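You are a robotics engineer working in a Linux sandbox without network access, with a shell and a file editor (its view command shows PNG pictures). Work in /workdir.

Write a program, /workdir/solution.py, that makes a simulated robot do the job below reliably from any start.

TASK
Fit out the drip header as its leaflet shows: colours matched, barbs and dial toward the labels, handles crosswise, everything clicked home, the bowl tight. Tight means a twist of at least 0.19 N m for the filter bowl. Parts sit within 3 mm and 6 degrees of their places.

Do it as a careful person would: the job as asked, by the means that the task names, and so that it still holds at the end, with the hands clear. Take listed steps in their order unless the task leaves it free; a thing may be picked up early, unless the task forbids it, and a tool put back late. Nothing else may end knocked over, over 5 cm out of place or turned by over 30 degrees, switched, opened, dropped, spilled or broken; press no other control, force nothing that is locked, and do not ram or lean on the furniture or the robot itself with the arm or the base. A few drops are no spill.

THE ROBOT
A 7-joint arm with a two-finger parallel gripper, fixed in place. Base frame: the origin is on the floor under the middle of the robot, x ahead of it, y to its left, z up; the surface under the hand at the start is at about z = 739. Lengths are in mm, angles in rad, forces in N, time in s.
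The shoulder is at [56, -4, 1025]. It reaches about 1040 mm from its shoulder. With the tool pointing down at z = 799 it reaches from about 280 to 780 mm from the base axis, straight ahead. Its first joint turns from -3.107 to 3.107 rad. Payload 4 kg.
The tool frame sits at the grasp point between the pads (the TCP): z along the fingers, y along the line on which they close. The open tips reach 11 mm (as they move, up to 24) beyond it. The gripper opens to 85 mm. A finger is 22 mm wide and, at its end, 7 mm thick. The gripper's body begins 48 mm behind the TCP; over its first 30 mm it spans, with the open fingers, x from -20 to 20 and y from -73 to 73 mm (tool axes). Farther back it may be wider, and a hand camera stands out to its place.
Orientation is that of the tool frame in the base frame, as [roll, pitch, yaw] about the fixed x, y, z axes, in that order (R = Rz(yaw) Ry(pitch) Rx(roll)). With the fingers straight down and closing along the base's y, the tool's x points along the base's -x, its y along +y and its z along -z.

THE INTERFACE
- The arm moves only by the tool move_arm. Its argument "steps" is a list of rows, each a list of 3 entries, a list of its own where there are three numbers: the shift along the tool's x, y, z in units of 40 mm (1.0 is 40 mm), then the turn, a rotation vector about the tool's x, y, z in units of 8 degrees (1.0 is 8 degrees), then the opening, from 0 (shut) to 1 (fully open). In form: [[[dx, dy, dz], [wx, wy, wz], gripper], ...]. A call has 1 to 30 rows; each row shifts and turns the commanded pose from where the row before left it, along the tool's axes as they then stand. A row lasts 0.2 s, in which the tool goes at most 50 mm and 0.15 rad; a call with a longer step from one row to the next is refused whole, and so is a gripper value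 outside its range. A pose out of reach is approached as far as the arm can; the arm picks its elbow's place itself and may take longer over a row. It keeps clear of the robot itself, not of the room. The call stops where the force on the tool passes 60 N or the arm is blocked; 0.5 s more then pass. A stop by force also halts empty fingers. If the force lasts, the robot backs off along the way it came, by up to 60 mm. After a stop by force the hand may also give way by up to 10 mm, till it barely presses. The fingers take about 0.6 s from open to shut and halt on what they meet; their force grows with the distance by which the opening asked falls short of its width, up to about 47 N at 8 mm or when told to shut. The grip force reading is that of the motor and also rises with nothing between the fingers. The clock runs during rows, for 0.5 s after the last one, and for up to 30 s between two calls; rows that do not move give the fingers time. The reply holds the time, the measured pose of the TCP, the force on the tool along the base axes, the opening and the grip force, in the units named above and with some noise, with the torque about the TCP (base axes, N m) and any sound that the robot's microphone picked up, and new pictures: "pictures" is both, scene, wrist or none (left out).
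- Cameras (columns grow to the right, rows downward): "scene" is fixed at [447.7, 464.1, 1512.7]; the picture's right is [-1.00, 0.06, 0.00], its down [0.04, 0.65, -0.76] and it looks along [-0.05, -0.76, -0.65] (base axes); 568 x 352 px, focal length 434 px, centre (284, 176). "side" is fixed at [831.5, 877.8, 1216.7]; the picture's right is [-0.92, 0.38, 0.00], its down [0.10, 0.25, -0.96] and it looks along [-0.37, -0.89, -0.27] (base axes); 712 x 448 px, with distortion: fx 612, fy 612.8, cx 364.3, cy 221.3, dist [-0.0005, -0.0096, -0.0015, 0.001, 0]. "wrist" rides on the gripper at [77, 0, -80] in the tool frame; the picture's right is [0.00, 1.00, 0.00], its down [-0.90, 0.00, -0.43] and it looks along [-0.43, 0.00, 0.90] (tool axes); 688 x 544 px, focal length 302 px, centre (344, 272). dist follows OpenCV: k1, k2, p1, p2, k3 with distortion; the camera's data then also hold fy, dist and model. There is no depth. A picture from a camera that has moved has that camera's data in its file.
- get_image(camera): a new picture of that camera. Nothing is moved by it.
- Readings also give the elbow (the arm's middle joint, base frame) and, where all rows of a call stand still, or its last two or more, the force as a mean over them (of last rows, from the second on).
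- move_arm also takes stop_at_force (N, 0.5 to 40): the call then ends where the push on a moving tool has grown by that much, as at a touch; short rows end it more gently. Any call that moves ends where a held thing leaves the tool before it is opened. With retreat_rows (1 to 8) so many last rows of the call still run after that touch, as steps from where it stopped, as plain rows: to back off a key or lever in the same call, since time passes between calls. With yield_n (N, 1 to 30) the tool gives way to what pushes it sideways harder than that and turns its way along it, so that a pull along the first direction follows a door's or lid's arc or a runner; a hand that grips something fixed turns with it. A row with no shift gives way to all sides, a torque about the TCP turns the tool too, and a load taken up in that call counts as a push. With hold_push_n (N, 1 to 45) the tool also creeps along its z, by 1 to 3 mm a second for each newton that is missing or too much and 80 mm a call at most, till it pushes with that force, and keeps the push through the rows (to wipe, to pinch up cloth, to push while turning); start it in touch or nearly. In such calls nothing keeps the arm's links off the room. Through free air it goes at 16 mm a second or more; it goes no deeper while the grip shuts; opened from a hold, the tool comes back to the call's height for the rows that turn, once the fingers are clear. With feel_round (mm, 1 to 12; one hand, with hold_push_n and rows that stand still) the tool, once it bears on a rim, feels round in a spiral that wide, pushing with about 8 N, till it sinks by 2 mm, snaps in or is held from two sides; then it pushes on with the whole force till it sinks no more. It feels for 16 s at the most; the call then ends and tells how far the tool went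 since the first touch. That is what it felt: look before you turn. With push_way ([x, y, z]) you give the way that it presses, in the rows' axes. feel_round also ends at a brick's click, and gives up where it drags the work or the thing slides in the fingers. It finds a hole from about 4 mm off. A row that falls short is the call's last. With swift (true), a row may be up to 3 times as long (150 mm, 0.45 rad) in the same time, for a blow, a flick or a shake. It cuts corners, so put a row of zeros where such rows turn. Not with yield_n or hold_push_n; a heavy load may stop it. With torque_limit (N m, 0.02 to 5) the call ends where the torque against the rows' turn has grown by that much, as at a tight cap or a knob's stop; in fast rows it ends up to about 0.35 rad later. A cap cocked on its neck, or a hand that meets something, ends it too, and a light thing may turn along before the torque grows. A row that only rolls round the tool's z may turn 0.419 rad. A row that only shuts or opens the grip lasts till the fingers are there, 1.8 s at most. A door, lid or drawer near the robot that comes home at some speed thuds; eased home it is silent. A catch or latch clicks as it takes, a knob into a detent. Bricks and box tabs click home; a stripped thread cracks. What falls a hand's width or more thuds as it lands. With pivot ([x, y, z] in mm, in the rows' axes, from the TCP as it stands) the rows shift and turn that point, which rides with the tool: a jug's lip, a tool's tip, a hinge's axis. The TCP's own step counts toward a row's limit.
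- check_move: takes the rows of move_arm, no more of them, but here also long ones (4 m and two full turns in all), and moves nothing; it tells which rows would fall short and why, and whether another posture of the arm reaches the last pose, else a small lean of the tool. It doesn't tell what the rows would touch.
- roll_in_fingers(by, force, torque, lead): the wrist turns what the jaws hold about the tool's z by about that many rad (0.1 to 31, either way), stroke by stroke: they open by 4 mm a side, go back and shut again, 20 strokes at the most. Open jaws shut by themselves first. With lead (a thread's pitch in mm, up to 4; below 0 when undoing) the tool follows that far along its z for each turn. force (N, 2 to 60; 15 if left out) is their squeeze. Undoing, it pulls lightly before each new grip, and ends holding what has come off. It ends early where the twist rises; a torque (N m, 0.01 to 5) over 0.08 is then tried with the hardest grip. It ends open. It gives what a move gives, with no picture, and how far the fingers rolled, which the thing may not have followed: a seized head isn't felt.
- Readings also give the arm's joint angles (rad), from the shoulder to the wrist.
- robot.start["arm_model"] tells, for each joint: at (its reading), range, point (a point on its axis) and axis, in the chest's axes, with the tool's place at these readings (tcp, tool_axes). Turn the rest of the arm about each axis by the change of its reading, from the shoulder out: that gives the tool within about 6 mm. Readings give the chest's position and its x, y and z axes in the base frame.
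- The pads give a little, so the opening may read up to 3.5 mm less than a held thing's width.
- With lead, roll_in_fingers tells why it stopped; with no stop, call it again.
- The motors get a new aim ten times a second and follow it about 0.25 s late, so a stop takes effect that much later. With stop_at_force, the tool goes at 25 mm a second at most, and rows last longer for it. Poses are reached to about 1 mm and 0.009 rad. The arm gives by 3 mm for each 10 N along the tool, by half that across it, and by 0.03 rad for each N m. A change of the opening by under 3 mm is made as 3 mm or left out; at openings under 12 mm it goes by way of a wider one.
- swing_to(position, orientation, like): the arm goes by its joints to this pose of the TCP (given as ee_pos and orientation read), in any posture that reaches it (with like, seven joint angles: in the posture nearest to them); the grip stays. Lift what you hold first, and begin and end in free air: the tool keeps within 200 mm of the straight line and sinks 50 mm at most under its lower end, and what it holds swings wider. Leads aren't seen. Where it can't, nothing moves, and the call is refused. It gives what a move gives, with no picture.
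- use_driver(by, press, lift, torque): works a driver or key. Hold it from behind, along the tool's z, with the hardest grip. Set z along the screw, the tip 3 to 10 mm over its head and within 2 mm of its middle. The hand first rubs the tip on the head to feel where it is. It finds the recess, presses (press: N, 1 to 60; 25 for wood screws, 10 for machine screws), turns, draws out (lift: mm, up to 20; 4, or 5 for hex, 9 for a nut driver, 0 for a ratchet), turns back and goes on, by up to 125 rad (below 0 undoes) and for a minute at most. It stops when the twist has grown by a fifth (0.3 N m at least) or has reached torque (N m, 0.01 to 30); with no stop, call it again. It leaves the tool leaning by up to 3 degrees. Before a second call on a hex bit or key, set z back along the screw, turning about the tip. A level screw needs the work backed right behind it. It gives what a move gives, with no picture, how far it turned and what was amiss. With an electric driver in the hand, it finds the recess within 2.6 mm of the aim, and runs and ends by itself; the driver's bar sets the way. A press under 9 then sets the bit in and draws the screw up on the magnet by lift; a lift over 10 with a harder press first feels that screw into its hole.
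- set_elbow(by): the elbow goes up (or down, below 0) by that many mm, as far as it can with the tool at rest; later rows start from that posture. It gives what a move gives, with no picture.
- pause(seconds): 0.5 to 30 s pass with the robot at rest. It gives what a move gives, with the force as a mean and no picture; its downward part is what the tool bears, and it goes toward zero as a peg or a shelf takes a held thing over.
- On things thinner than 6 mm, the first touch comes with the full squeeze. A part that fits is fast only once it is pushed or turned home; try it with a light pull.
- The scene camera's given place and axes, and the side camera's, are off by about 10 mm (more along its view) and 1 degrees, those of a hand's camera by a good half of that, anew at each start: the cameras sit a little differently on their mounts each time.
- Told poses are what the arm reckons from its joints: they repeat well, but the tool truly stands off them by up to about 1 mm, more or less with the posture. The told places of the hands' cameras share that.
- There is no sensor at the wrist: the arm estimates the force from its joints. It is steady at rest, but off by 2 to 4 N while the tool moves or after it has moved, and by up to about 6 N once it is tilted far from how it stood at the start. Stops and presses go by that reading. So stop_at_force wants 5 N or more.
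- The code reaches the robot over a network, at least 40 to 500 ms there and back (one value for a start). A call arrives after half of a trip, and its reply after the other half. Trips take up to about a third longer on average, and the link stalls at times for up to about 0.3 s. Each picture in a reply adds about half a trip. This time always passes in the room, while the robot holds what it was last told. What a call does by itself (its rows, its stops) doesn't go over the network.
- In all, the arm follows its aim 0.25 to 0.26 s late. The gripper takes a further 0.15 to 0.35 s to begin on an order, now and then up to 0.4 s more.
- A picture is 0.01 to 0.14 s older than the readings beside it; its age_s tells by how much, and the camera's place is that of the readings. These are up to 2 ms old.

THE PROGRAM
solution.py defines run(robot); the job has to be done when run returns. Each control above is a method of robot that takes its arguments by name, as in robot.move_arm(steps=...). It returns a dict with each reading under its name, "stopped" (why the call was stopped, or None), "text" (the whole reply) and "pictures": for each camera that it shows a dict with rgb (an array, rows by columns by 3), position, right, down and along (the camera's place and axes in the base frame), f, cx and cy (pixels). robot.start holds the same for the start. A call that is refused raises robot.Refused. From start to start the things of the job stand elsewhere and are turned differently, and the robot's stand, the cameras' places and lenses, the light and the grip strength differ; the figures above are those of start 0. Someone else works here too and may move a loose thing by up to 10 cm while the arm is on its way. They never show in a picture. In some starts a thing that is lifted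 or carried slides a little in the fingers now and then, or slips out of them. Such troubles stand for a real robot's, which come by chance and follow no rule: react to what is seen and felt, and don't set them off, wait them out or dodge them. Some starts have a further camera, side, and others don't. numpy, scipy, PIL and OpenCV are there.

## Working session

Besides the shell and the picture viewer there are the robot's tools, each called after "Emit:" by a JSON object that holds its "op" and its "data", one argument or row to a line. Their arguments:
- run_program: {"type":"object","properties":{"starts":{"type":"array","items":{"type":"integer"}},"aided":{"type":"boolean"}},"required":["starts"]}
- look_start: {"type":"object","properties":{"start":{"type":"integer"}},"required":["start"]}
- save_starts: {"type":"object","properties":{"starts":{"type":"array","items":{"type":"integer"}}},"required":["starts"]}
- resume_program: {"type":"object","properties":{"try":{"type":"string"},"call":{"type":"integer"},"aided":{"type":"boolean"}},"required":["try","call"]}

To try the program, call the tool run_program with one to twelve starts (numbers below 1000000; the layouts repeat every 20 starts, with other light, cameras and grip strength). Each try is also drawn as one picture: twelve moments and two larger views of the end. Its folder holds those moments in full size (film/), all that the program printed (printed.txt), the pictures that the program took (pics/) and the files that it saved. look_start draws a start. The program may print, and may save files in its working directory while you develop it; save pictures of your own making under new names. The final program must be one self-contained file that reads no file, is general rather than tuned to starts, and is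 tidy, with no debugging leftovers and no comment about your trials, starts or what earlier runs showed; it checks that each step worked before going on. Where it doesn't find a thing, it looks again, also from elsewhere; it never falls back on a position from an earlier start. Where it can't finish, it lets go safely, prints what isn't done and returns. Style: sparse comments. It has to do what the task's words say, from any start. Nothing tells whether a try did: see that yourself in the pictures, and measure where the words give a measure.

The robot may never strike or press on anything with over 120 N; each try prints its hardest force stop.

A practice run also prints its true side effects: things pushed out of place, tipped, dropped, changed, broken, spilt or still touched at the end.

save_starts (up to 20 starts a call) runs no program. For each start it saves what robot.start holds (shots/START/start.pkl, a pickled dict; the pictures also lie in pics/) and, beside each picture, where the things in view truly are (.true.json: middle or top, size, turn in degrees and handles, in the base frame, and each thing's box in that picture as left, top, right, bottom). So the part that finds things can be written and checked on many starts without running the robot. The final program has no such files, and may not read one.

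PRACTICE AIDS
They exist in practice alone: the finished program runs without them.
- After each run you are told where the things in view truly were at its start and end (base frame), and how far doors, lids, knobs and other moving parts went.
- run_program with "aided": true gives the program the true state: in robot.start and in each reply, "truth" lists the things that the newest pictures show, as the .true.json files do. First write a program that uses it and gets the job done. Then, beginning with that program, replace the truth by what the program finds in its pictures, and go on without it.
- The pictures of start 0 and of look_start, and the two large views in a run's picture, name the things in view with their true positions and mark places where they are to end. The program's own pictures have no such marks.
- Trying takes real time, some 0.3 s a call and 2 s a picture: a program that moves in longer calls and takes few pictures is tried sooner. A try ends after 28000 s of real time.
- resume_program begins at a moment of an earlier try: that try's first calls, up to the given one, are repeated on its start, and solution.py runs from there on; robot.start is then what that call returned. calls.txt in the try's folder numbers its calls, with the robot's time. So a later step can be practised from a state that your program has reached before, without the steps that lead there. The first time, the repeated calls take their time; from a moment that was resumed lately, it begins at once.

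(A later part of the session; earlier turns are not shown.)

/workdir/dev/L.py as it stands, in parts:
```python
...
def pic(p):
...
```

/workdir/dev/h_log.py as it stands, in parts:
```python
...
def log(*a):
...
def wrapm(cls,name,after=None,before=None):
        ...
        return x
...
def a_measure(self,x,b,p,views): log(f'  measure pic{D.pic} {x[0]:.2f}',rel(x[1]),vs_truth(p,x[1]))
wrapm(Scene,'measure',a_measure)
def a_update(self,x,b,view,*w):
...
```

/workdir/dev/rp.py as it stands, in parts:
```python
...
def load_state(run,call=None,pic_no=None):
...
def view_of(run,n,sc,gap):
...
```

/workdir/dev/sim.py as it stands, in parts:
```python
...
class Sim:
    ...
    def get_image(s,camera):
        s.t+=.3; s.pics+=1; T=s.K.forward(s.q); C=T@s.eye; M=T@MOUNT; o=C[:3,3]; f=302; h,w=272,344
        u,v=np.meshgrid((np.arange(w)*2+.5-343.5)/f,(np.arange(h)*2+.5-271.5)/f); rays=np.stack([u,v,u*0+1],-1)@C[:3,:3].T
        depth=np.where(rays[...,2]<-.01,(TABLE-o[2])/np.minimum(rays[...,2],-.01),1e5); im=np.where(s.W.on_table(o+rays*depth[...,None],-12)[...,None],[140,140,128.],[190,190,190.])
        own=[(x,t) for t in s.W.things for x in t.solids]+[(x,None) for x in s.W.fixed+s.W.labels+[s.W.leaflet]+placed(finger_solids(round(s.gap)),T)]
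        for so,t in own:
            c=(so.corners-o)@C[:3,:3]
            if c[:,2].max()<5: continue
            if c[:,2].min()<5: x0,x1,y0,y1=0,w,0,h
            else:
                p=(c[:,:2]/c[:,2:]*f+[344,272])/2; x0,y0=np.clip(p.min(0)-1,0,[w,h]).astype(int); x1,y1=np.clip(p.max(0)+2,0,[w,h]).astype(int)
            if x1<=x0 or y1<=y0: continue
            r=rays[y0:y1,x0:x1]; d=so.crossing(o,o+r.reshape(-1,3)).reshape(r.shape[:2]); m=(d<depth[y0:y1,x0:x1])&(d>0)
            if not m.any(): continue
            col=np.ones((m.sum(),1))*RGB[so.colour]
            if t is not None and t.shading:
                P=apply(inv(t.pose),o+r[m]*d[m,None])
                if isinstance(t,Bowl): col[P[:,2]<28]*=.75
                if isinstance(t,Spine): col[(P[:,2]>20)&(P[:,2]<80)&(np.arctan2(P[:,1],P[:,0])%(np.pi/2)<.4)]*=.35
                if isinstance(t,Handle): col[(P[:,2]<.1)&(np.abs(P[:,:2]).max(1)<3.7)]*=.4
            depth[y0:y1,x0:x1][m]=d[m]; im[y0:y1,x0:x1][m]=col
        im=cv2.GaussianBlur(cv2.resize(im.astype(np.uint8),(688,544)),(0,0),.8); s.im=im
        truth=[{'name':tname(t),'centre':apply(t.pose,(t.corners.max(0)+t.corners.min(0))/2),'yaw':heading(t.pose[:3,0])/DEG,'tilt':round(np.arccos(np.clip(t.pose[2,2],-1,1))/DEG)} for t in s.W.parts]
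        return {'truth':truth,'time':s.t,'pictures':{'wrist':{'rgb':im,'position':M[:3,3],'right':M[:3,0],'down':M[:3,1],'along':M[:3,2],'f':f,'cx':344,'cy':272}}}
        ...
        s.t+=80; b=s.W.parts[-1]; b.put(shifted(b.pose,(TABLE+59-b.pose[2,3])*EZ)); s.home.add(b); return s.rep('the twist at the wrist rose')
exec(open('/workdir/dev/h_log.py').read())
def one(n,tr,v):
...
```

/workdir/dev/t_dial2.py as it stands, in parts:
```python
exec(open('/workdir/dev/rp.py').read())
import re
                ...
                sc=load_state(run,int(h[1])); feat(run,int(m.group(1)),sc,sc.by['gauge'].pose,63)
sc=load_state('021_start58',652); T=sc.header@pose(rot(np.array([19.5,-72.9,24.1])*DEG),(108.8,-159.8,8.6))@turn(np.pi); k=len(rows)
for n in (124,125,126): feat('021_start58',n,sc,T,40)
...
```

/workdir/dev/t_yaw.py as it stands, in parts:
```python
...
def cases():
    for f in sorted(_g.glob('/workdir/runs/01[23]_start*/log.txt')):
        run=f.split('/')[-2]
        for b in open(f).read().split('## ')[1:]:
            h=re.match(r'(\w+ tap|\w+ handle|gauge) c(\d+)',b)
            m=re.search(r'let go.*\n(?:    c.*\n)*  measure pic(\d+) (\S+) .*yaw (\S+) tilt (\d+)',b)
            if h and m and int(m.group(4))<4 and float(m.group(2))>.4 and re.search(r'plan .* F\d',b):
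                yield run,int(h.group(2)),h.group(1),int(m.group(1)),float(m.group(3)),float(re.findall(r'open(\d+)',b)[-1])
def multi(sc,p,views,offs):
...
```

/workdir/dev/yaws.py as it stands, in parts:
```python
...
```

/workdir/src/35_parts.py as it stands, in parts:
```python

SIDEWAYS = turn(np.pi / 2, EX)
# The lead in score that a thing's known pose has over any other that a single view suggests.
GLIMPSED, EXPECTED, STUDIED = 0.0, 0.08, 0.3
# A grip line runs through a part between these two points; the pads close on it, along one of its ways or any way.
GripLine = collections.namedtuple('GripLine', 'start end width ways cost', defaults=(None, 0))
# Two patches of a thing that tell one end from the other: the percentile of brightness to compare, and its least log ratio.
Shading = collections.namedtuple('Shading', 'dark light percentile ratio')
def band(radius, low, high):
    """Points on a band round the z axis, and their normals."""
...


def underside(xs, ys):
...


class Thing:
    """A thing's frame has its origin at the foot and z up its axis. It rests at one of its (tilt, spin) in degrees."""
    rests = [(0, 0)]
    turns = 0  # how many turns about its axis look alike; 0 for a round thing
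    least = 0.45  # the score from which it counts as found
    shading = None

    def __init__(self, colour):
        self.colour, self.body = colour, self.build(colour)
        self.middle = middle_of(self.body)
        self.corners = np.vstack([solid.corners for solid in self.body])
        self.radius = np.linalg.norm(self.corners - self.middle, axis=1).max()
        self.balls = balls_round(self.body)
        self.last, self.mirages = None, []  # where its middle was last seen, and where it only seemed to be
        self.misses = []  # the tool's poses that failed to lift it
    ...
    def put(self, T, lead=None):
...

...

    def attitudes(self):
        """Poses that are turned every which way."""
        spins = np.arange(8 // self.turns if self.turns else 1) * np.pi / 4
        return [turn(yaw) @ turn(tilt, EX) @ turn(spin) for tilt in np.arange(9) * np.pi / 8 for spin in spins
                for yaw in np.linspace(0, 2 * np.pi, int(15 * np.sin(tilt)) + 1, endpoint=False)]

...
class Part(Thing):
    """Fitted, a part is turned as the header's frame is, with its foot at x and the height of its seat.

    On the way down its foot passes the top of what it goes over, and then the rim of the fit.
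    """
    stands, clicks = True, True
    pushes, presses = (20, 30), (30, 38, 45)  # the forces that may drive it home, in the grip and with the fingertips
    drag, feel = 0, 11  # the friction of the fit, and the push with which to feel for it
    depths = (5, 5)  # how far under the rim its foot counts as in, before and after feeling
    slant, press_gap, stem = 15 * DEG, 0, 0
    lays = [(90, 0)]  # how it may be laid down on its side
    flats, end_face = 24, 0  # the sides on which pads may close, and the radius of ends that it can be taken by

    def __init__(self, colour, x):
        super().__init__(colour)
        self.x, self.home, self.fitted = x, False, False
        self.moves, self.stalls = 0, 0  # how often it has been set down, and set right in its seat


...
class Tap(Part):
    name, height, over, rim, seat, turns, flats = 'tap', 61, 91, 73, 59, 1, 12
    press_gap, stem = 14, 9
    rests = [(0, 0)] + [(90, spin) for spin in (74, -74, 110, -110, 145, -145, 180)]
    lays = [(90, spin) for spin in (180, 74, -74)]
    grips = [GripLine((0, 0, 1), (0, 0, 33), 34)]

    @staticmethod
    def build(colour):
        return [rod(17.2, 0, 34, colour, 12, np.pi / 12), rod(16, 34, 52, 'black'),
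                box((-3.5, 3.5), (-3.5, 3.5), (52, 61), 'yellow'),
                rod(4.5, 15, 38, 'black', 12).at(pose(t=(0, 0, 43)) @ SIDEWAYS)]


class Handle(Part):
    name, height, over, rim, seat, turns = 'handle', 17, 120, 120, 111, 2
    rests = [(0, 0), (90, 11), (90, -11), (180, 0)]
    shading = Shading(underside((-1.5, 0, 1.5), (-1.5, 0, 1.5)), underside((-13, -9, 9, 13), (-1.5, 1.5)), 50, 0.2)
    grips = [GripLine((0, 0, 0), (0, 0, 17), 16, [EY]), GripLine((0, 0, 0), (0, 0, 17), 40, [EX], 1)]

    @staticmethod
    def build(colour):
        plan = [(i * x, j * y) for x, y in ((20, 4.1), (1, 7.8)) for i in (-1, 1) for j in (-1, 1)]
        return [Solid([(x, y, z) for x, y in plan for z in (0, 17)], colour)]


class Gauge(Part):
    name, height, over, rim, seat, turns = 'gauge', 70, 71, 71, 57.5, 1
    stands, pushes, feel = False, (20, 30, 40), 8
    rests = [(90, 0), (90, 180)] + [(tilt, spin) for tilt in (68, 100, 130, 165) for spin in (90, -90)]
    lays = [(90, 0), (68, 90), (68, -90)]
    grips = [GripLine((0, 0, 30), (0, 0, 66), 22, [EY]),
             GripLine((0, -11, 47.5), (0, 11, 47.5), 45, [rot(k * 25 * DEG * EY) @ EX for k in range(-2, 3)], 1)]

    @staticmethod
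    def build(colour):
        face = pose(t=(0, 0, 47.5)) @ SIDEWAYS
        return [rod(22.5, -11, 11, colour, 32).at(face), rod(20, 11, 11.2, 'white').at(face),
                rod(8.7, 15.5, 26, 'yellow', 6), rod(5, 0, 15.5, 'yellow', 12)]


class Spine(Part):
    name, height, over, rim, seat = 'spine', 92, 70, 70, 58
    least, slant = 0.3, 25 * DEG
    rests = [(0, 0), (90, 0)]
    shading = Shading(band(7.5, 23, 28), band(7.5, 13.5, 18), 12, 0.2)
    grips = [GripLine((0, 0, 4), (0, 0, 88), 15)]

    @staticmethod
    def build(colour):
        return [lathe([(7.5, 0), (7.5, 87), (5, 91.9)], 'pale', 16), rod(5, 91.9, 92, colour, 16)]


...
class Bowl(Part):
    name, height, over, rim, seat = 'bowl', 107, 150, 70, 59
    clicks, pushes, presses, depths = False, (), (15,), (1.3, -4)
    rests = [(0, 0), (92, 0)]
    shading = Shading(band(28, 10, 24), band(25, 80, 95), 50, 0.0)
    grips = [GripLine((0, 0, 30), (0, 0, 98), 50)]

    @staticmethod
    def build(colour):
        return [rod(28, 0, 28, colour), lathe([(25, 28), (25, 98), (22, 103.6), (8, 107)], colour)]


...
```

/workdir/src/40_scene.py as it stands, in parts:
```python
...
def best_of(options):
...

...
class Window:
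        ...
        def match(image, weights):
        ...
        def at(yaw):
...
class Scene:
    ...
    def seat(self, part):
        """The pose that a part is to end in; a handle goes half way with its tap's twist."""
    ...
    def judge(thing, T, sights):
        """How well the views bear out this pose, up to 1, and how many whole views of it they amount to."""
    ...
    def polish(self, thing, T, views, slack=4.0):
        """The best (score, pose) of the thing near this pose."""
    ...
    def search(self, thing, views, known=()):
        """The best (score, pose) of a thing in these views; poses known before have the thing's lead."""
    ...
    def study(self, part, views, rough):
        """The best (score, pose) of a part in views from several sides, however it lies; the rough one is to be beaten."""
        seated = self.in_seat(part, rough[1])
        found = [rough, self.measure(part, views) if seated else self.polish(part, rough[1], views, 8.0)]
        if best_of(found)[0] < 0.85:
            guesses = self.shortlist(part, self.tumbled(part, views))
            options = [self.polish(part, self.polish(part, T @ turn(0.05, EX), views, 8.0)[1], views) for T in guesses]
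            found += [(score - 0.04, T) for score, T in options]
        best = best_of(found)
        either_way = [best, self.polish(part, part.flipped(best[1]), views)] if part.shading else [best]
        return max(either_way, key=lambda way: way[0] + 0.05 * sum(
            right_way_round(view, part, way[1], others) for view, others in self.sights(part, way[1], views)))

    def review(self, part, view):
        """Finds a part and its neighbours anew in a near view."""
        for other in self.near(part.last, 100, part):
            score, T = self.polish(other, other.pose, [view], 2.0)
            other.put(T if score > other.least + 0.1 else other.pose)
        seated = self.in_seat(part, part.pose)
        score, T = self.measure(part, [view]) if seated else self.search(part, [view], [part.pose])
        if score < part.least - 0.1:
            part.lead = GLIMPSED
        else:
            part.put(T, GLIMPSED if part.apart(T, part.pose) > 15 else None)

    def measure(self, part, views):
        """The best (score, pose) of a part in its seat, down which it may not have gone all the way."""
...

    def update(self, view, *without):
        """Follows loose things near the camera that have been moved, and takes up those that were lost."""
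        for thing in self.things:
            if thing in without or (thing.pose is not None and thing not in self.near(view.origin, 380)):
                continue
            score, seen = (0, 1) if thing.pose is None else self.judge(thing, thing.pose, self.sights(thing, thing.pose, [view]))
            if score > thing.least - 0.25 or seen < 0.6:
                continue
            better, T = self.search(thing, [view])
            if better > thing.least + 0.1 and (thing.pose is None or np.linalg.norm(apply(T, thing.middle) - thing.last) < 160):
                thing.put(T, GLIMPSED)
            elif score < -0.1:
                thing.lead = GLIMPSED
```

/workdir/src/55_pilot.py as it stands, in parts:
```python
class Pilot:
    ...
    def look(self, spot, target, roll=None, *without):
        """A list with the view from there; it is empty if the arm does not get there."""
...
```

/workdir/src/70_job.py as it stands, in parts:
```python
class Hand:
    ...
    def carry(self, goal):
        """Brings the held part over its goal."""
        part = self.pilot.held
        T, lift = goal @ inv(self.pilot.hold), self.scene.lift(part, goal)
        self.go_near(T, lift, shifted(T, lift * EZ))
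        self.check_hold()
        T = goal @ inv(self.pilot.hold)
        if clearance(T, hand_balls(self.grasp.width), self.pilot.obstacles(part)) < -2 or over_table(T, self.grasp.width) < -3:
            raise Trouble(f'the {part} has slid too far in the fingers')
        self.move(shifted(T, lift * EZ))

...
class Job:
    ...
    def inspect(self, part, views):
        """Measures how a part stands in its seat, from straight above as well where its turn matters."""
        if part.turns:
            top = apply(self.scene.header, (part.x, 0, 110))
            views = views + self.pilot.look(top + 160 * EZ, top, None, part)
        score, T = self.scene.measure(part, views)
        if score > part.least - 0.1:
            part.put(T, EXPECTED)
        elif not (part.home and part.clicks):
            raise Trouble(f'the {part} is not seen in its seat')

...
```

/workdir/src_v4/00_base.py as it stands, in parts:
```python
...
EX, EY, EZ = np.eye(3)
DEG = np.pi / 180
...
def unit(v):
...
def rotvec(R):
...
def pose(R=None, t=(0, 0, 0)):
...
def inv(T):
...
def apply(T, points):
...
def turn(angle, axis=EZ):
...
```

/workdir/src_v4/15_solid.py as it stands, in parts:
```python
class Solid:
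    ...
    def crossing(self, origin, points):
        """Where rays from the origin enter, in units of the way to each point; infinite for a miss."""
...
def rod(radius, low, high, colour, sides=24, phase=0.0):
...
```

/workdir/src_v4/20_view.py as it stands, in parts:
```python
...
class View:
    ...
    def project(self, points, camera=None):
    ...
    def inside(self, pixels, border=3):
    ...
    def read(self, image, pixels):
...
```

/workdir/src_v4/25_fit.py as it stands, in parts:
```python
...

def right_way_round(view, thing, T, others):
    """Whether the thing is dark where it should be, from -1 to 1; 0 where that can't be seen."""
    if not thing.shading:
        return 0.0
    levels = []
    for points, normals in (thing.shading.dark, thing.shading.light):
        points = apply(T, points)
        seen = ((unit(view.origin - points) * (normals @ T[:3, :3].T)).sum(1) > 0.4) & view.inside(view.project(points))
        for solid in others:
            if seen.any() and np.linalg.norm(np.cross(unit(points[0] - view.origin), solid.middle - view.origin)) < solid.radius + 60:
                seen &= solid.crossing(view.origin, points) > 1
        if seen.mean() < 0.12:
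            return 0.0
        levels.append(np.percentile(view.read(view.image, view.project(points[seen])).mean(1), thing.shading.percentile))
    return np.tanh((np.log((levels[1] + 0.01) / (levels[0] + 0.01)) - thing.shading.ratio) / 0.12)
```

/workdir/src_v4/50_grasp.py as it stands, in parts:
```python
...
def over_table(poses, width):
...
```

```bash
cd /workdir; python3 - <<'E'
def sub(f,a,b):
    s=open(f).read(); assert s.count(a)==1,(f,a,s.count(a)); open(f,'w').write(s.replace(a,b))
def cut(f,a,z,b):
    s=open(f).read(); i=s.index(a); j=s.index(z,i) if z else len(s); open(f,'w').write(s[:i]+b+s[j:])
P='src/35_parts.py'
sub(P,"SIDEWAYS = turn(np.pi / 2, EX)\n","SIDEWAYS = turn(np.pi / 2, EX)\nDIAL = pose(t=(0, 0, 47.5)) @ SIDEWAYS\n")
sub(P,"that tell one end from the other:","that tell which way round it is:")
sub(P,"class Thing:\n",'''def dial_patch(side):
    """Points on the gauge's dial (1), rim (0) or back (-1), and their normals."""
    points, normals = (band(11, 11 * side, 11 * side)[0], side * EZ) if side else band(22.5, -5, 5)
    return apply(DIAL, points), normals @ DIAL[:3, :3].T


class Thing:
''')
sub(P,"    shading = None\n","    shadings, trust = [], 0.05  # the weight of a view that shows them\n")
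sub(P,"    def attitudes(self):",'''    def shadings_at(self, T):
        return self.shadings

    def attitudes(self):''')
sub(P,"shading = Shading(underside((-1.5, 0, 1.5), (-1.5, 0, 1.5)), underside((-13, -9, 9, 13), (-1.5, 1.5)), 50, 0.2)","shadings = [Shading(underside((-1.5, 0, 1.5), (-1.5, 0, 1.5)), underside((-13, -9, 9, 13), (-1.5, 1.5)), 50, 0.2)]")
sub(P,"shading = Shading(band(7.5, 23, 28), band(7.5, 13.5, 18), 12, 0.2)","shadings = [Shading(band(7.5, 23, 28), band(7.5, 13.5, 18), 12, 0.2)]")
sub(P,"shading = Shading(band(28, 10, 24), band(25, 80, 95), 50, 0.0)","shadings = [Shading(band(28, 10, 24), band(25, 80, 95), 50, 0.0)]")
sub(P,"""    lays = [(90, 0), (68, 90), (68, -90)]
""","""    lays, sides = [(90, 0), (68, 90), (68, -90)], (0, -130)
    shadings, trust = [Shading(dial_patch(0), dial_patch(1), 50, 0.45), Shading(dial_patch(-1), dial_patch(0), 50, -0.45)], 0.3
""")
cut(P,"        face = pose(t=(0, 0, 47.5)) @ SIDEWAYS","\n\nclass Spine",'''        return [rod(22.5, -11, 11, colour, 32).at(DIAL), rod(20, 11, 11.2, 'white').at(DIAL),
                rod(8.7, 15.5, 26, 'yellow', 6), rod(5, 0, 15.5, 'yellow', 12)]

    def flipped(self, T):
        return T @ turn(np.pi)

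    def shadings_at(self, T):
        """A back that faces the light is brighter than the rim, as the dial is."""
        return self.shadings if abs(T[2, 1]) < 0.5 else []
''')
sub(P,"    lays = [(90, 0)]  # how it may be laid down on its side\n","    lays = [(90, 0)]  # how it may be laid down on its side\n    sides = ()  # from where across the header to check how it is turned\n")
sub(P,"    press_gap, stem = 14, 9\n","    press_gap, stem, sides = 14, 9, (0,)\n")
sub(P,"""    rests = [(0, 0), (90, 11), (90, -11), (180, 0)]
""","""    rests, sides = [(0, 0), (90, 11), (90, -11), (180, 0)], (0,)
""")
cut('src/25_fit.py',"def right_way_round",None,'''def brightness(view, T, patch, percentile, others):
    """The brightness of a patch of a thing at this pose, or None where it can't be seen."""
    points, normals = apply(T, patch[0]), patch[1] @ T[:3, :3].T
    seen = ((unit(view.origin - points) * normals).sum(1) > 0.4) & view.inside(view.project(points))
    for solid in others:
        if seen.any() and np.linalg.norm(np.cross(unit(points[0] - view.origin), solid.middle - view.origin)) < solid.radius + 60:
            seen &= solid.crossing(view.origin, points) > 1
    if seen.mean() < 0.12:
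        return None
    return np.percentile(view.read(view.image, view.project(points[seen])).mean(1), percentile) + 0.01


def right_way_round(view, thing, T, others):
    """Whether the thing is dark where it should be, from -1 to 1; 0 where that can't be seen."""
    for shading in thing.shadings_at(T):
        dark, light = (brightness(view, T, patch, shading.percentile, others) for patch in shading[:2])
        if dark and light:
            return np.tanh((np.log(light / dark) - shading.ratio) / 0.12)
    return 0.0
''')
S='src/40_scene.py'
cut(S,"        best = best_of(found)\n        either_way","    def review",'''        return self.either_way(part, best_of(found), views) if part.shadings else best_of(found)

    def either_way(self, part, found, views):
        """This (score, pose) of a part or the one the other way round, whichever its shading bears out."""
        def odds(way):
            sights = self.sights(part, way[1], views)
            return way[0] + part.trust * sum(right_way_round(view, part, way[1], others) for view, others in sights)

        return max(found, self.polish(part, part.flipped(found[1]), views), key=odds)

''')
J='src/70_job.py'
cut(J,'        """Measures how a part stands in its seat','        if score > part.least - 0.1:','''        """Measures how a part stands in its seat, in these views and those that show how it is turned."""
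        top = apply(self.scene.header, (part.x, 0, 110))
        for side in part.sides:
            views = views + self.pilot.look(apply(self.scene.header, (part.x, side, 270)), top, None, part)
        score, T = self.scene.measure(part, views)
        if isinstance(part, Gauge):
            score, T = self.scene.either_way(part, (score, T), views)
''')
sub(J,"over_table(T, self.grasp.width) < -3:","over_table(T, self.grasp.width) < -5:")
E
grep -n "shading" src/*.py dev/sim.py | grep -v "Shading(" | cut -c1-160; sed -i 's/t is not None and t.shading:/t is not None and t.shadings:/' dev/sim.py
cat > /tmp/t.py <<'E'
exec(open('/workdir/dev/rp.py').read())
import re
sc=load_state('021_start58',652); g=sc.by['gauge']; views=[view_of('021_start58',n,sc,34) for n in (124,125,126)]
s,T=sc.study(g,views,sc.search(g,views,[g.pose])); print('study',s,rotvec((inv(sc.header)@T)[:3,:3])/DEG,'dial dir',-(inv(sc.header)@T)[:3,1],[right_way_round(v,g,T,o) for v,o in sc.sights(g,T,views)])
for f in sorted(_g.glob('/workdir/runs/021_start*/log.txt')):
    run=f.split('/')[-2]; out=[]
    for b in open(f).read().split('## ')[1:]:
        h=re.match(r'(\w+ tap) c(\d+)',b); m=re.search(r'let go.*\n(?:    [cR].*\n)*  measure pic(\d+) (\S+) .*yaw (\S+) tilt (\d+)',b)
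        if h and m and re.search(r'plan .* F\d',b):
            sc=load_state(run,int(h.group(2))); p=sc.by[h.group(1)]; p.put(None); n=int(m.group(1)); views=[view_of(run,k,sc,52) for k in (n-2,n-1,n)]
            s,T=sc.polish(p,sc.seat(p),views); si=sc.sights(p,T,views)
            o=[sc.judge(p,T@turn(a*15*DEG),si)[0] for a in range(2,23)]; out.append((round(float(s),2),round(float(s-max(o)),2)))
    print(run,out)
E
OMP_NUM_THREADS=1 python3 /tmp/t.py
```

```text
src/25_fit.py:109:    for shading in thing.shadings_at(T):
src/25_fit.py:110:        dark, light = (brightness(view, T, patch, shading.percentile, others) for patch in shading[:2])
src/25_fit.py:112:            return np.tanh((np.log(light / dark) - shading.ratio) / 0.12)
src/35_parts.py:34:    shadings, trust = [], 0.05  # the weight of a view that shows them
src/35_parts.py:77:    def shadings_at(self, T):
src/35_parts.py:78:        return self.shadings
src/35_parts.py:190:    def shadings_at(self, T):
src/35_parts.py:192:        return self.shadings if abs(T[2, 1]) < 0.5 else []
src/40_scene.py:295:        return self.either_way(part, best_of(found), views) if part.shadings else best_of(found)
src/40_scene.py:298:        """This (score, pose) of a part or the one the other way round, whichever its shading bears out."""
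dev/sim.py:39:            if t is not None and t.shading:
study 0.6454500711295534 [  94.38   25.36 -123.38] dial dir [-0.49  0.87  0.01] [0.0, 0.0, np.float32(0.9995025)]
021_start58 [(0.83, 0.14), (0.8, 0.17), (0.8, 0.27), (0.82, 0.19)]
021_start60 [(0.81, 0.18), (0.8, 0.28), (0.8, 0.19), (0.8, 0.19)]
021_start61 [(0.81, 0.13), (0.79, 0.11), (0.78, 0.2), (0.8, 0.19)]
021_start62 [(0.83, 0.16), (0.79, 0.22), (0.81, 0.16), (0.81, 0.18)]
021_start63 [(0.83, 0.17), (0.82, 0.18), (0.82, 0.3), (0.83, 0.18)]
021_start64 [(0.84, 0.16), (0.84, 0.16), (0.83, 0.17), (0.84, 0.24)]
```

```bash
cd /workdir; python3 - <<'E'
def sub(f,a,b):
    s=open(f).read(); assert s.count(a)==1,(f,a,s.count(a)); open(f,'w').write(s.replace(a,b))
def cut(f,a,z,b):
    s=open(f).read(); i=s.index(a); j=s.index(z,i) if z else len(s); open(f,'w').write(s[:i]+b+s[j:])
S='src/40_scene.py'
sub(S,"    def update(self, view",'''    def verify(self, part, views):
        """As measure does, but allowing that the barb or the dial points somewhere else altogether."""
        score, T = self.measure(part, views)
        if isinstance(part, Tap):
            sights = self.sights(part, T, views)
            other = max((T @ turn(k * np.pi / 12) for k in range(1, 24)), key=lambda other: self.judge(part, other, sights)[0])
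            return best_of([(score, T), self.polish(part, other, views)])
        return self.either_way(part, (score, T), views) if isinstance(part, Gauge) else (score, T)

    def update(self, view''')
sub('src/70_job.py','''        score, T = self.scene.measure(part, views)
        if isinstance(part, Gauge):
            score, T = self.scene.either_way(part, (score, T), views)
''','''        score, T = self.scene.verify(part, views)
''')
f='dev/h_log.py'
sub(f,"wrapm(Scene,'measure',a_measure)","wrapm(Scene,'verify',a_measure)")
E
export OMP_NUM_THREADS=1; (timeout 550 python3 dev/sim.py -t 13 > /tmp/a.txt 2>&1 &  timeout 550 python3 dev/sim.py -t 36 > /tmp/b.txt 2>&1; wait); cat /tmp/a.txt /tmp/b.txt | cut -c1-500; python3 dev/build.py dev/h_log.py dev/h_run.py
```

```text
== 13 t1369 cpu96 pics176 ok {'blue handle none': 1, 'the arm stopped on its way: the held thing left the tool': 1, 'not picked': 3, 'STUDY': 5, 'pressed': 5, 'SLID': 3, 'update': 1} ['MOVED red cartridge', 'MOVED green cartridge', 'MOVED green handle', 'DROPPED green handle', 'MOVED disc pack', 'SLID bowl']
== 36 t1856 cpu230 pics201 BAD ['spine', 'disc pack', 'bowl'] {'spine none': 19, 'the arm stopped on its way: the held thing left the tool': 1, 'the arm stopped: the held thing left the tool': 1, 'update': 2, 'STUDY': 22, 'pressed': 4, 'SLID': 1, 'SWEEP': 19} ['MOVED yellow cartridge', 'MOVED blue handle', 'DROPPED red tap', 'DROPPED spine']
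```

```bash
cd /workdir; grep -A60 "DROPPED spine" /tmp/sim_36.txt | cut -c1-200 | head -24
```

```text
   ! DROPPED spine
    c619 t1034 foot [  0.  -0. 108.] F [0 0 0] gap 0 
  TROUBLE Trouble: the arm stopped: the held thing left the tool @ ['new', 'advance', 'carry_out', 'carry', 'move']
  let go 50.0
## spine c621 t1037 pic144 cpu84
  STUDY spine pic145-147 t1055 cpu3 1.00>1.00 [-65.1 -94.3   9.3] rv[73.5 66.9 71.2] up-0.01 apart 174 [err [ 0.2 -0.   1.1] true [-19.4 -95.2   7.5] yaw 89 tilt 90]
  plan spine none up-0.01 cpu3.0
  SWEEP spine [ 25.4 -25.5   0. ] tilt 51.6
## spine c638 t1081 pic147 cpu92
  STUDY spine pic148-150 t1101 cpu2 1.03>1.03 [-65.3 -94.3   8.3] rv[73.9 66.2 71.9] up-0.01 apart 36 [err [ 0.1 -0.1  0.5] true [-19.4 -95.2   7.5] yaw 89 tilt 90]
  plan spine none up-0.01 cpu3.0
  SWEEP spine [ 31.1 -18.    0. ] tilt 34.4
## spine c656 t1121 pic150 cpu101
  STUDY spine pic151-153 t1143 cpu3 1.02>1.02 [-65.3 -94.3   7.9] rv[69.6 68.7 68. ] up-0.00 apart 36 [err [ 0.1 -0.   0.3] true [-19.4 -95.2   7.5] yaw 89 tilt 90]
  plan spine none up-0.00 cpu3.0
  SWEEP spine [ 31.1 -18.    0. ] tilt 34.4
## spine c675 t1162 pic153 cpu109
  STUDY spine pic154-156 t1184 cpu2 1.02>1.02 [-65.3 -94.3   8.2] rv[75.5 64.9 73.8] up-0.01 apart 36 [err [ 0.  -0.   0.4] true [-19.4 -95.2   7.5] yaw 89 tilt 90]
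  plan spine none up-0.01 cpu3.1
  SWEEP spine [ 31.1 -18.    0. ] tilt 34.4
## spine c693 t1203 pic156 cpu118
  STUDY spine pic157-159 t1226 cpu2 1.02>1.02 [-65.4 -94.3   8.1] rv[71.3 67.6 69.8] up-0.00 apart 36 [err [-0.  -0.   0.5] true [-19.4 -95.2   7.5] yaw 89 tilt 90]
  plan spine none up-0.00 cpu2.9
  SWEEP spine [ 31.1 -18.    0. ] tilt 34.4
```

Emit:
{"op": "run_program", "data": {
  "starts": [65,66,67,68,69,70,71,72],
  "aided": true
}}

```text
start 65: the program ran to its end; ended at 1379 s after 823 calls; force stops 0; side effects: none; picture: runs/022_start65/film.png
truly, at the start (base frame, mm): filter disc pack middle [775.0, -174.0, 771.0], turned 132.0 degrees; red flow cartridge middle [308.0, -485.0, 755.0], turned 103.0 degrees; green flow cartridge middle [153.0, -649.0, 755.0], turned -151.0 degrees; yellow flow cartridge middle [85.0, -509.0, 755.0], turned -113.0 degrees; blue flow cartridge middle [211.0, -242.0, 755.0], turned 64.0 degrees; filter spine middle [739.0, -102.0, 791.0], turned -133.0 degrees; filter bowl middle [632.0, -314.0, 766.0], turned 105.0 degrees; pressure gauge middle [503.0, -56.0, 750.0], turned -61.0 degrees; red line tap middle [423.0, -470.0, 757.0], turned -57.0 degrees; red tap handle middle [301.0, -630.0, 747.0], turned -1.0 degrees; green line tap middle [417.0, -651.0, 753.0], turned -107.0 degrees; green tap handle middle [213.0, -617.0, 747.0], turned -97.0 degrees; yellow line tap middle [256.0, -330.0, 753.0], turned 47.0 degrees; yellow tap handle middle [337.0, -799.0, 747.0], turned -29.0 degrees; blue line tap middle [361.0, -555.0, 753.0], turned -107.0 degrees; blue tap handle middle [161.0, -359.0, 747.0], turned -159.0 degrees
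truly, at the end (base frame, mm): filter disc pack middle [575.0, -220.0, 841.0], turned 162.0 degrees; red flow cartridge middle [482.0, -315.0, 813.0], turned -153.0 degrees; green flow cartridge middle [437.0, -360.0, 813.0], turned -116.0 degrees; yellow flow cartridge middle [391.0, -406.0, 813.0], turned -66.0 degrees; blue flow cartridge middle [346.0, -451.0, 813.0], turned 64.0 degrees; filter spine middle [575.0, -221.0, 843.0], turned -163.0 degrees; filter bowl middle [575.0, -221.0, 851.0], turned 82.0 degrees; pressure gauge middle [527.0, -269.0, 832.0], turned -135.0 degrees; red line tap middle [474.0, -307.0, 828.0], turned -135.0 degrees; red tap handle middle [482.0, -315.0, 858.0], turned 46.0 degrees; green line tap middle [429.0, -353.0, 828.0], turned -135.0 degrees; green tap handle middle [436.0, -360.0, 858.0], turned 45.0 degrees; yellow line tap middle [384.0, -398.0, 828.0], turned -135.0 degrees; yellow tap handle middle [391.0, -405.0, 858.0], turned -135.0 degrees; blue line tap middle [338.0, -443.0, 828.0], turned -135.0 degrees; blue tap handle middle [346.0, -450.0, 858.0], turned -134.0 degrees
The drip header is fitted out.

start 66: the program ran to its end; ended at 1506 s after 793 calls; force stops 0; side effects: none; picture: runs/022_start66/film.png
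truly, at the start (base frame, mm): filter disc pack middle [289.0, 307.0, 771.0], turned 59.0 degrees; red flow cartridge middle [680.0, -309.0, 755.0], turned 98.0 degrees; green flow cartridge middle [760.0, -327.0, 755.0], turned 15.0 degrees; yellow flow cartridge middle [477.0, -526.0, 755.0], turned 172.0 degrees; blue flow cartridge middle [589.0, -44.0, 755.0], turned -4.0 degrees; filter spine middle [482.0, 379.0, 791.0], turned -103.0 degrees; filter bowl middle [698.0, 256.0, 766.0], turned -112.0 degrees; pressure gauge middle [537.0, 476.0, 750.0], turned 69.0 degrees; red line tap middle [579.0, -167.0, 757.0], turned 0.0 degrees; red tap handle middle [653.0, -180.0, 747.0], turned -110.0 degrees; green line tap middle [572.0, -286.0, 753.0], turned 155.0 degrees; green tap handle middle [656.0, -19.0, 747.0], turned 159.0 degrees; yellow line tap middle [400.0, -52.0, 758.0], turned -140.0 degrees; yellow tap handle middle [597.0, -92.0, 747.0], turned 94.0 degrees; blue line tap middle [368.0, -458.0, 753.0], turned 46.0 degrees; blue tap handle middle [569.0, -422.0, 747.0], turned -142.0 degrees
truly, at the end (base frame, mm): filter disc pack middle [512.0, 200.0, 841.0], turned 48.0 degrees; red flow cartridge middle [514.0, 68.0, 813.0], turned 146.0 degrees; green flow cartridge middle [514.0, 4.0, 813.0], turned 14.0 degrees; yellow flow cartridge middle [514.0, -60.0, 813.0], turned 121.0 degrees; blue flow cartridge middle [514.0, -124.0, 813.0], turned 27.0 degrees; filter spine middle [513.0, 200.0, 843.0], turned -105.0 degrees; filter bowl middle [513.0, 200.0, 851.0], turned 131.0 degrees; pressure gauge middle [513.0, 132.0, 832.0], turned -90.0 degrees; red line tap middle [503.0, 68.0, 828.0], turned -90.0 degrees; red tap handle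 middle [513.0, 68.0, 858.0], turned -89.0 degrees; green line tap middle [503.0, 4.0, 828.0], turned -89.0 degrees; green tap handle middle [513.0, 4.0, 858.0], turned 91.0 degrees; yellow line tap middle [503.0, -60.0, 828.0], turned -90.0 degrees; yellow tap handle middle [513.0, -60.0, 858.0], turned 90.0 degrees; blue line tap middle [503.0, -124.0, 828.0], turned -90.0 degrees; blue tap handle middle [513.0, -124.0, 858.0], turned 90.0 degrees
The drip header is fitted out.

start 67: the program ran to its end; ended at 1941 s after 1003 calls; force stops 0; side effects: none; picture: runs/022_start67/film.png
truly, at the start (base frame, mm): filter disc pack middle [663.0, -241.0, 771.0], turned -137.0 degrees; red flow cartridge middle [32.0, -495.0, 755.0], turned 90.0 degrees; green flow cartridge middle [394.0, -644.0, 755.0], turned 143.0 degrees; yellow flow cartridge middle [267.0, -800.0, 755.0], turned -176.0 degrees; blue flow cartridge middle [73.0, -405.0, 755.0], turned -29.0 degrees; filter spine middle [705.0, -56.0, 791.0], turned -148.0 degrees; filter bowl middle [513.0, -50.0, 766.0], turned -9.0 degrees; pressure gauge middle [528.0, -396.0, 750.0], turned -45.0 degrees; red line tap middle [425.0, -507.0, 753.0], turned -106.0 degrees; red tap handle middle [293.0, -329.0, 747.0], turned -140.0 degrees; green line tap middle [199.0, -618.0, 753.0], turned -129.0 degrees; green tap handle middle [142.0, -667.0, 747.0], turned 34.0 degrees; yellow line tap middle [279.0, -568.0, 753.0], turned 42.0 degrees; yellow tap handle middle [332.0, -243.0, 747.0], turned 161.0 degrees; blue line tap middle [201.0, -761.0, 753.0], turned 146.0 degrees; blue tap handle middle [379.0, -544.0, 747.0], turned 131.0 degrees
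truly, at the end (base frame, mm): filter disc pack middle [576.0, -221.0, 841.0], turned -112.0 degrees; red flow cartridge middle [482.0, -315.0, 813.0], turned 149.0 degrees; green flow cartridge middle [437.0, -360.0, 813.0], turned 157.0 degrees; yellow flow cartridge middle [392.0, -405.0, 813.0], turned 94.0 degrees; blue flow cartridge middle [346.0, -451.0, 813.0], turned 173.0 degrees; filter spine middle [575.0, -221.0, 843.0], turned -176.0 degrees; filter bowl middle [575.0, -221.0, 851.0], turned 8.0 degrees; pressure gauge middle [527.0, -269.0, 832.0], turned -135.0 degrees; red line tap middle [474.0, -307.0, 828.0], turned -135.0 degrees; red tap handle middle [482.0, -314.0, 858.0], turned 46.0 degrees; green line tap middle [429.0, -352.0, 828.0], turned -135.0 degrees; green tap handle middle [436.0, -360.0, 858.0], turned -135.0 degrees; yellow line tap middle [384.0, -398.0, 828.0], turned -135.0 degrees; yellow tap handle middle [391.0, -405.0, 858.0], turned 45.0 degrees; blue line tap middle [339.0, -443.0, 828.0], turned -135.0 degrees; blue tap handle middle [346.0, -450.0, 858.0], turned 46.0 degrees
blue cartridge: the arm stopped: stopped in row 3: the held thing left the tool; the commanded pose is now the measured one
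red tap: the arm stopped: stopped in row 3: the held thing left the tool; the commanded pose is now the measured one
yellow tap: the arm stopped on its way: stopped in row 1: the held thing left the tool; the commanded pose is now the measured one
bowl: the arm stopped on its way: the held thing left the tool; the commanded pose is now the measured one
The drip header is fitted out.

start 68: the program ran to its end; ended at 1842 s after 896 calls; force stops 0; side effects: none; picture: runs/022_start68/film.png
truly, at the start (base frame, mm): filter disc pack middle [413.0, -3.0, 771.0], turned 62.0 degrees; red flow cartridge middle [558.0, -408.0, 755.0], turned -111.0 degrees; green flow cartridge middle [385.0, -479.0, 755.0], turned 5.0 degrees; yellow flow cartridge middle [644.0, -233.0, 755.0], turned 180.0 degrees; blue flow cartridge middle [576.0, -461.0, 755.0], turned -96.0 degrees; filter spine middle [385.0, 282.0, 791.0], turned -115.0 degrees; filter bowl middle [667.0, 310.0, 766.0], turned 64.0 degrees; pressure gauge middle [536.0, 284.0, 750.0], turned 105.0 degrees; red line tap middle [647.0, -76.0, 753.0], turned 27.0 degrees; red tap handle middle [549.0, -577.0, 747.0], turned -28.0 degrees; green line tap middle [671.0, -297.0, 753.0], turned -161.0 degrees; green tap handle middle [587.0, -302.0, 747.0], turned -4.0 degrees; yellow line tap middle [363.0, -214.0, 753.0], turned 23.0 degrees; yellow tap handle middle [591.0, -247.0, 747.0], turned 79.0 degrees; blue line tap middle [656.0, -403.0, 753.0], turned 178.0 degrees; blue tap handle middle [388.0, -90.0, 747.0], turned -155.0 degrees
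truly, at the end (base frame, mm): filter disc pack middle [513.0, 101.0, 841.0], turned 166.0 degrees; red flow cartridge middle [513.0, -32.0, 813.0], turned -70.0 degrees; green flow cartridge middle [514.0, -96.0, 813.0], turned 49.0 degrees; yellow flow cartridge middle [514.0, -160.0, 813.0], turned -169.0 degrees; blue flow cartridge middle [514.0, -224.0, 813.0], turned -80.0 degrees; filter spine middle [513.0, 100.0, 843.0], turned -115.0 degrees; filter bowl middle [513.0, 100.0, 851.0], turned 106.0 degrees; pressure gauge middle [513.0, 32.0, 832.0], turned -90.0 degrees; red line tap middle [503.0, -32.0, 828.0], turned -88.0 degrees; red tap handle middle [513.0, -32.0, 858.0], turned -89.0 degrees; green line tap middle [503.0, -96.0, 828.0], turned -91.0 degrees; green tap handle middle [513.0, -96.0, 858.0], turned -91.0 degrees; yellow line tap middle [502.0, -160.0, 828.0], turned -90.0 degrees; yellow tap handle middle [513.0, -160.0, 858.0], turned 90.0 degrees; blue line tap middle [503.0, -224.0, 828.0], turned -89.0 degrees; blue tap handle middle [513.0, -224.0, 858.0], turned -90.0 degrees
green tap: the arm stopped on its way: the held thing left the tool; the commanded pose is now the measured one
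green handle: the fingers missed the green handle
The drip header is fitted out.

start 69: the program ran to its end; ended at 1738 s after 900 calls; force stops 0; side effects: none; picture: runs/022_start69/film.png
truly, at the start (base frame, mm): filter disc pack middle [664.0, -276.0, 771.0], turned 86.0 degrees; red flow cartridge middle [248.0, -801.0, 755.0], turned -9.0 degrees; green flow cartridge middle [228.0, -643.0, 755.0], turned -62.0 degrees; yellow flow cartridge middle [153.0, -663.0, 755.0], turned 170.0 degrees; blue flow cartridge middle [306.0, -305.0, 755.0], turned 161.0 degrees; filter spine middle [608.0, -63.0, 791.0], turned -107.0 degrees; filter bowl middle [764.0, -113.0, 766.0], turned -37.0 degrees; pressure gauge middle [360.0, -235.0, 750.0], turned -94.0 degrees; red line tap middle [209.0, -708.0, 753.0], turned -31.0 degrees; red tap handle middle [106.0, -539.0, 747.0], turned 40.0 degrees; green line tap middle [1.0, -718.0, 753.0], turned -51.0 degrees; green tap handle middle [176.0, -414.0, 747.0], turned -173.0 degrees; yellow line tap middle [91.0, -831.0, 753.0], turned -20.0 degrees; yellow tap handle middle [449.0, -491.0, 747.0], turned -22.0 degrees; blue line tap middle [296.0, -661.0, 753.0], turned -157.0 degrees; blue tap handle middle [484.0, -448.0, 747.0], turned -179.0 degrees
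truly, at the end (base frame, mm): filter disc pack middle [505.0, -293.0, 841.0], turned 114.0 degrees; red flow cartridge middle [411.0, -386.0, 813.0], turned 124.0 degrees; green flow cartridge middle [366.0, -431.0, 813.0], turned -36.0 degrees; yellow flow cartridge middle [321.0, -476.0, 813.0], turned 172.0 degrees; blue flow cartridge middle [275.0, -522.0, 813.0], turned 162.0 degrees; filter spine middle [504.0, -292.0, 843.0], turned -132.0 degrees; filter bowl middle [504.0, -292.0, 851.0], turned -170.0 degrees; pressure gauge middle [456.0, -340.0, 832.0], turned -135.0 degrees; red line tap middle [404.0, -378.0, 828.0], turned -135.0 degrees; red tap handle middle [411.0, -385.0, 858.0], turned 45.0 degrees; green line tap middle [358.0, -423.0, 828.0], turned -135.0 degrees; green tap handle middle [366.0, -430.0, 858.0], turned 45.0 degrees; yellow line tap middle [313.0, -469.0, 828.0], turned -133.0 degrees; yellow tap handle middle [321.0, -476.0, 858.0], turned -134.0 degrees; blue line tap middle [268.0, -514.0, 828.0], turned -135.0 degrees; blue tap handle middle [275.0, -521.0, 858.0], turned 45.0 degrees
green tap: the arm stopped: stopped in row 3: the held thing left the tool; the commanded pose is now the measured one
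The drip header is fitted out.

start 70: the program ran to its end; ended at 1566 s after 843 calls; force stops 0; side effects: none; picture: runs/022_start70/film.png
truly, at the start (base frame, mm): filter disc pack middle [417.0, 520.0, 771.0], turned -148.0 degrees; red flow cartridge middle [554.0, 106.0, 755.0], turned 148.0 degrees; green flow cartridge middle [595.0, 355.0, 755.0], turned -179.0 degrees; yellow flow cartridge middle [574.0, 194.0, 755.0], turned -86.0 degrees; blue flow cartridge middle [451.0, 177.0, 755.0], turned 7.0 degrees; filter spine middle [422.0, 710.0, 791.0], turned -118.0 degrees; filter bowl middle [614.0, 506.0, 766.0], turned 47.0 degrees; pressure gauge middle [398.0, 405.0, 750.0], turned 127.0 degrees; red line tap middle [370.0, 73.0, 753.0], turned 65.0 degrees; red tap handle middle [633.0, 164.0, 747.0], turned 97.0 degrees; green line tap middle [565.0, -122.0, 753.0], turned 163.0 degrees; green tap handle middle [615.0, -23.0, 747.0], turned 49.0 degrees; yellow line tap middle [796.0, 13.0, 753.0], turned 23.0 degrees; yellow tap handle middle [520.0, -6.0, 747.0], turned -53.0 degrees; blue line tap middle [324.0, 274.0, 753.0], turned -135.0 degrees; blue tap handle middle [439.0, -83.0, 747.0], turned -17.0 degrees
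truly, at the end (base frame, mm): filter disc pack middle [513.0, 551.0, 841.0], turned -163.0 degrees; red flow cartridge middle [512.0, 419.0, 813.0], turned 178.0 degrees; green flow cartridge middle [514.0, 354.0, 813.0], turned -163.0 degrees; yellow flow cartridge middle [513.0, 291.0, 813.0], turned -57.0 degrees; blue flow cartridge middle [513.0, 226.0, 813.0], turned 10.0 degrees; filter spine middle [513.0, 550.0, 843.0], turned -92.0 degrees; filter bowl middle [513.0, 550.0, 851.0], turned 166.0 degrees; pressure gauge middle [513.0, 482.0, 832.0], turned -90.0 degrees; red line tap middle [503.0, 418.0, 828.0], turned -92.0 degrees; red tap handle middle [513.0, 418.0, 858.0], turned 89.0 degrees; green line tap middle [503.0, 354.0, 828.0], turned -92.0 degrees; green tap handle middle [513.0, 354.0, 858.0], turned 89.0 degrees; yellow line tap middle [503.0, 290.0, 828.0], turned -92.0 degrees; yellow tap handle middle [513.0, 290.0, 858.0], turned 89.0 degrees; blue line tap middle [503.0, 226.0, 828.0], turned -91.0 degrees; blue tap handle middle [513.0, 226.0, 858.0], turned 89.0 degrees
red tap: the red tap does not go in
The drip header is fitted out.

start 71: the program ran to its end; ended at 1298 s after 783 calls; force stops 0; side effects: none; picture: runs/022_start71/film.png
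truly, at the start (base frame, mm): filter disc pack middle [438.0, 233.0, 771.0], turned -48.0 degrees; red flow cartridge middle [749.0, -196.0, 755.0], turned -104.0 degrees; green flow cartridge middle [703.0, -116.0, 755.0], turned 60.0 degrees; yellow flow cartridge middle [387.0, 14.0, 755.0], turned 112.0 degrees; blue flow cartridge middle [427.0, -345.0, 755.0], turned -173.0 degrees; filter spine middle [504.0, 436.0, 791.0], turned -77.0 degrees; filter bowl middle [689.0, 514.0, 766.0], turned -99.0 degrees; pressure gauge middle [437.0, 116.0, 750.0], turned -9.0 degrees; red line tap middle [634.0, -189.0, 753.0], turned -178.0 degrees; red tap handle middle [563.0, -379.0, 747.0], turned 100.0 degrees; green line tap middle [720.0, -354.0, 753.0], turned -37.0 degrees; green tap handle middle [633.0, -298.0, 747.0], turned 85.0 degrees; yellow line tap middle [545.0, -519.0, 753.0], turned -14.0 degrees; yellow tap handle middle [642.0, -361.0, 747.0], turned 102.0 degrees; blue line tap middle [644.0, -467.0, 753.0], turned -102.0 degrees; blue tap handle middle [456.0, -22.0, 747.0], turned 40.0 degrees
truly, at the end (base frame, mm): filter disc pack middle [562.0, 201.0, 841.0], turned -33.0 degrees; red flow cartridge middle [563.0, 68.0, 813.0], turned -75.0 degrees; green flow cartridge middle [563.0, 4.0, 813.0], turned 73.0 degrees; yellow flow cartridge middle [563.0, -60.0, 813.0], turned 113.0 degrees; blue flow cartridge middle [563.0, -124.0, 813.0], turned -142.0 degrees; filter spine middle [563.0, 200.0, 843.0], turned -105.0 degrees; filter bowl middle [563.0, 200.0, 851.0], turned 170.0 degrees; pressure gauge middle [563.0, 132.0, 832.0], turned -89.0 degrees; red line tap middle [553.0, 68.0, 828.0], turned -90.0 degrees; red tap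 handle middle [563.0, 68.0, 858.0], turned -90.0 degrees; green line tap middle [552.0, 4.0, 828.0], turned -90.0 degrees; green tap handle middle [563.0, 4.0, 858.0], turned 91.0 degrees; yellow line tap middle [552.0, -60.0, 828.0], turned -90.0 degrees; yellow tap handle middle [563.0, -60.0, 858.0], turned 90.0 degrees; blue line tap middle [553.0, -124.0, 828.0], turned -91.0 degrees; blue tap handle middle [563.0, -124.0, 858.0], turned 90.0 degrees
The drip header is fitted out.

start 72: the program ran to its end; ended at 1701 s after 842 calls; force stops 1, the hardest at 65 N; side effects: none; picture: runs/022_start72/film.png
truly, at the start (base frame, mm): filter disc pack middle [365.0, -1.0, 771.0], turned 154.0 degrees; red flow cartridge middle [406.0, -373.0, 755.0], turned -133.0 degrees; green flow cartridge middle [427.0, -137.0, 755.0], turned 174.0 degrees; yellow flow cartridge middle [431.0, -100.0, 755.0], turned -3.0 degrees; blue flow cartridge middle [603.0, -429.0, 755.0], turned -159.0 degrees; filter spine middle [373.0, 327.0, 791.0], turned -61.0 degrees; filter bowl middle [617.0, 432.0, 766.0], turned 58.0 degrees; pressure gauge middle [638.0, 238.0, 758.0], turned -144.0 degrees; red line tap middle [740.0, -351.0, 753.0], turned 55.0 degrees; red tap handle middle [586.0, -240.0, 747.0], turned 37.0 degrees; green line tap middle [650.0, -505.0, 753.0], turned 63.0 degrees; green tap handle middle [424.0, -313.0, 747.0], turned 81.0 degrees; yellow line tap middle [504.0, -538.0, 753.0], turned 99.0 degrees; yellow tap handle middle [650.0, 74.0, 747.0], turned 87.0 degrees; blue line tap middle [674.0, -232.0, 753.0], turned 24.0 degrees; blue tap handle middle [659.0, -367.0, 747.0], turned -85.0 degrees
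truly, at the end (base frame, mm): filter disc pack middle [563.0, 151.0, 841.0], turned -157.0 degrees; red flow cartridge middle [564.0, 18.0, 813.0], turned -83.0 degrees; green flow cartridge middle [564.0, -46.0, 813.0], turned -125.0 degrees; yellow flow cartridge middle [563.0, -110.0, 813.0], turned -1.0 degrees; blue flow cartridge middle [564.0, -174.0, 813.0], turned -129.0 degrees; filter spine middle [563.0, 150.0, 843.0], turned -89.0 degrees; filter bowl middle [563.0, 150.0, 851.0], turned 132.0 degrees; pressure gauge middle [563.0, 82.0, 832.0], turned -90.0 degrees; red line tap middle [553.0, 18.0, 828.0], turned -91.0 degrees; red tap handle middle [563.0, 18.0, 858.0], turned -90.0 degrees; green line tap middle [552.0, -46.0, 828.0], turned -90.0 degrees; green tap handle middle [563.0, -46.0, 858.0], turned 91.0 degrees; yellow line tap middle [553.0, -110.0, 828.0], turned -90.0 degrees; yellow tap handle middle [563.0, -110.0, 858.0], turned -90.0 degrees; blue line tap middle [552.0, -174.0, 828.0], turned -90.0 degrees; blue tap handle middle [563.0, -174.0, 858.0], turned -89.0 degrees
red handle: the fingers missed the red handle
The drip header is fitted out.
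```

```bash
cd /workdir; cp -r src src_v5; for s in 65 66 67 68 69 70 71 72; do echo "$s: $(grep -E '^## ' runs/022_start$s/log.txt | awk '{n=$2; if ($3 !~ /^c[0-9]/) n=substr($2,1,1) substr($3,1,1); printf "%s ", n}')"; done; python3 dev/yaws.py 022 | cut -c1-400; grep -n -B12 -A6 -E "passed 60|over 60|60 N" runs/022_start72/log.txt | cut -c1-220 | head -60
```

```text
65: rc rc gc gc yc yc bc bc rt rt rt gt gt gt yt yt yt yt bt bt rh gh yh yh bh gauge gauge spine dp bowl bowl bowl 
66: rc rc gc gc yc yc bc bc rt rt gt gt gt yt yt bt bt bt rh gh yh bh gauge gauge gauge spine dp bowl bowl bowl 
67: rc rc gc gc yc yc yc bc bc bc bc rt gt gt gt gt gt gt yt yt bt bt bt rt rt rt yt yt rh gh yh bh gauge gauge spine dp bowl bowl bowl bowl bowl 
68: rc rc gc gc yc yc bc bc rt rt gt yt yt bt bt gt gt gt gt gt gt gt rh gh yh bh gh gauge gauge gauge spine spine dp bowl bowl bowl 
69: rc rc rc gc gc yc yc bc bc rt rt rt rt rt gt yt yt yt bt bt gt gt gt gt rh gh yh bh gauge gauge spine dp bowl bowl bowl bowl 
70: rc rc gc gc yc yc bc bc rt rt gt gt yt yt yt bt bt bt rt rh gh yh bh gauge gauge gauge spine dp bowl bowl bowl bowl 
71: rc rc gc gc yc yc bc bc rt rt gt gt yt yt yt yt yt bt bt bt rh gh yh bh gauge gauge spine dp bowl bowl bowl 
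72: rc rc gc gc yc yc bc bc rt rt rt gt gt gt gt yt yt bt bt bt rh gh yh bh rh gauge gauge spine dp bowl bowl bowl bowl 
tap carried 35 1.2 [(-5.0, '022_start68', '87')]
tap measure 56 0.6 []
handle carried 32 0.6 []
handle measure 32 0.6 []
gauge carried 8 0.3 []
gauge measure 10 0.8 []
```

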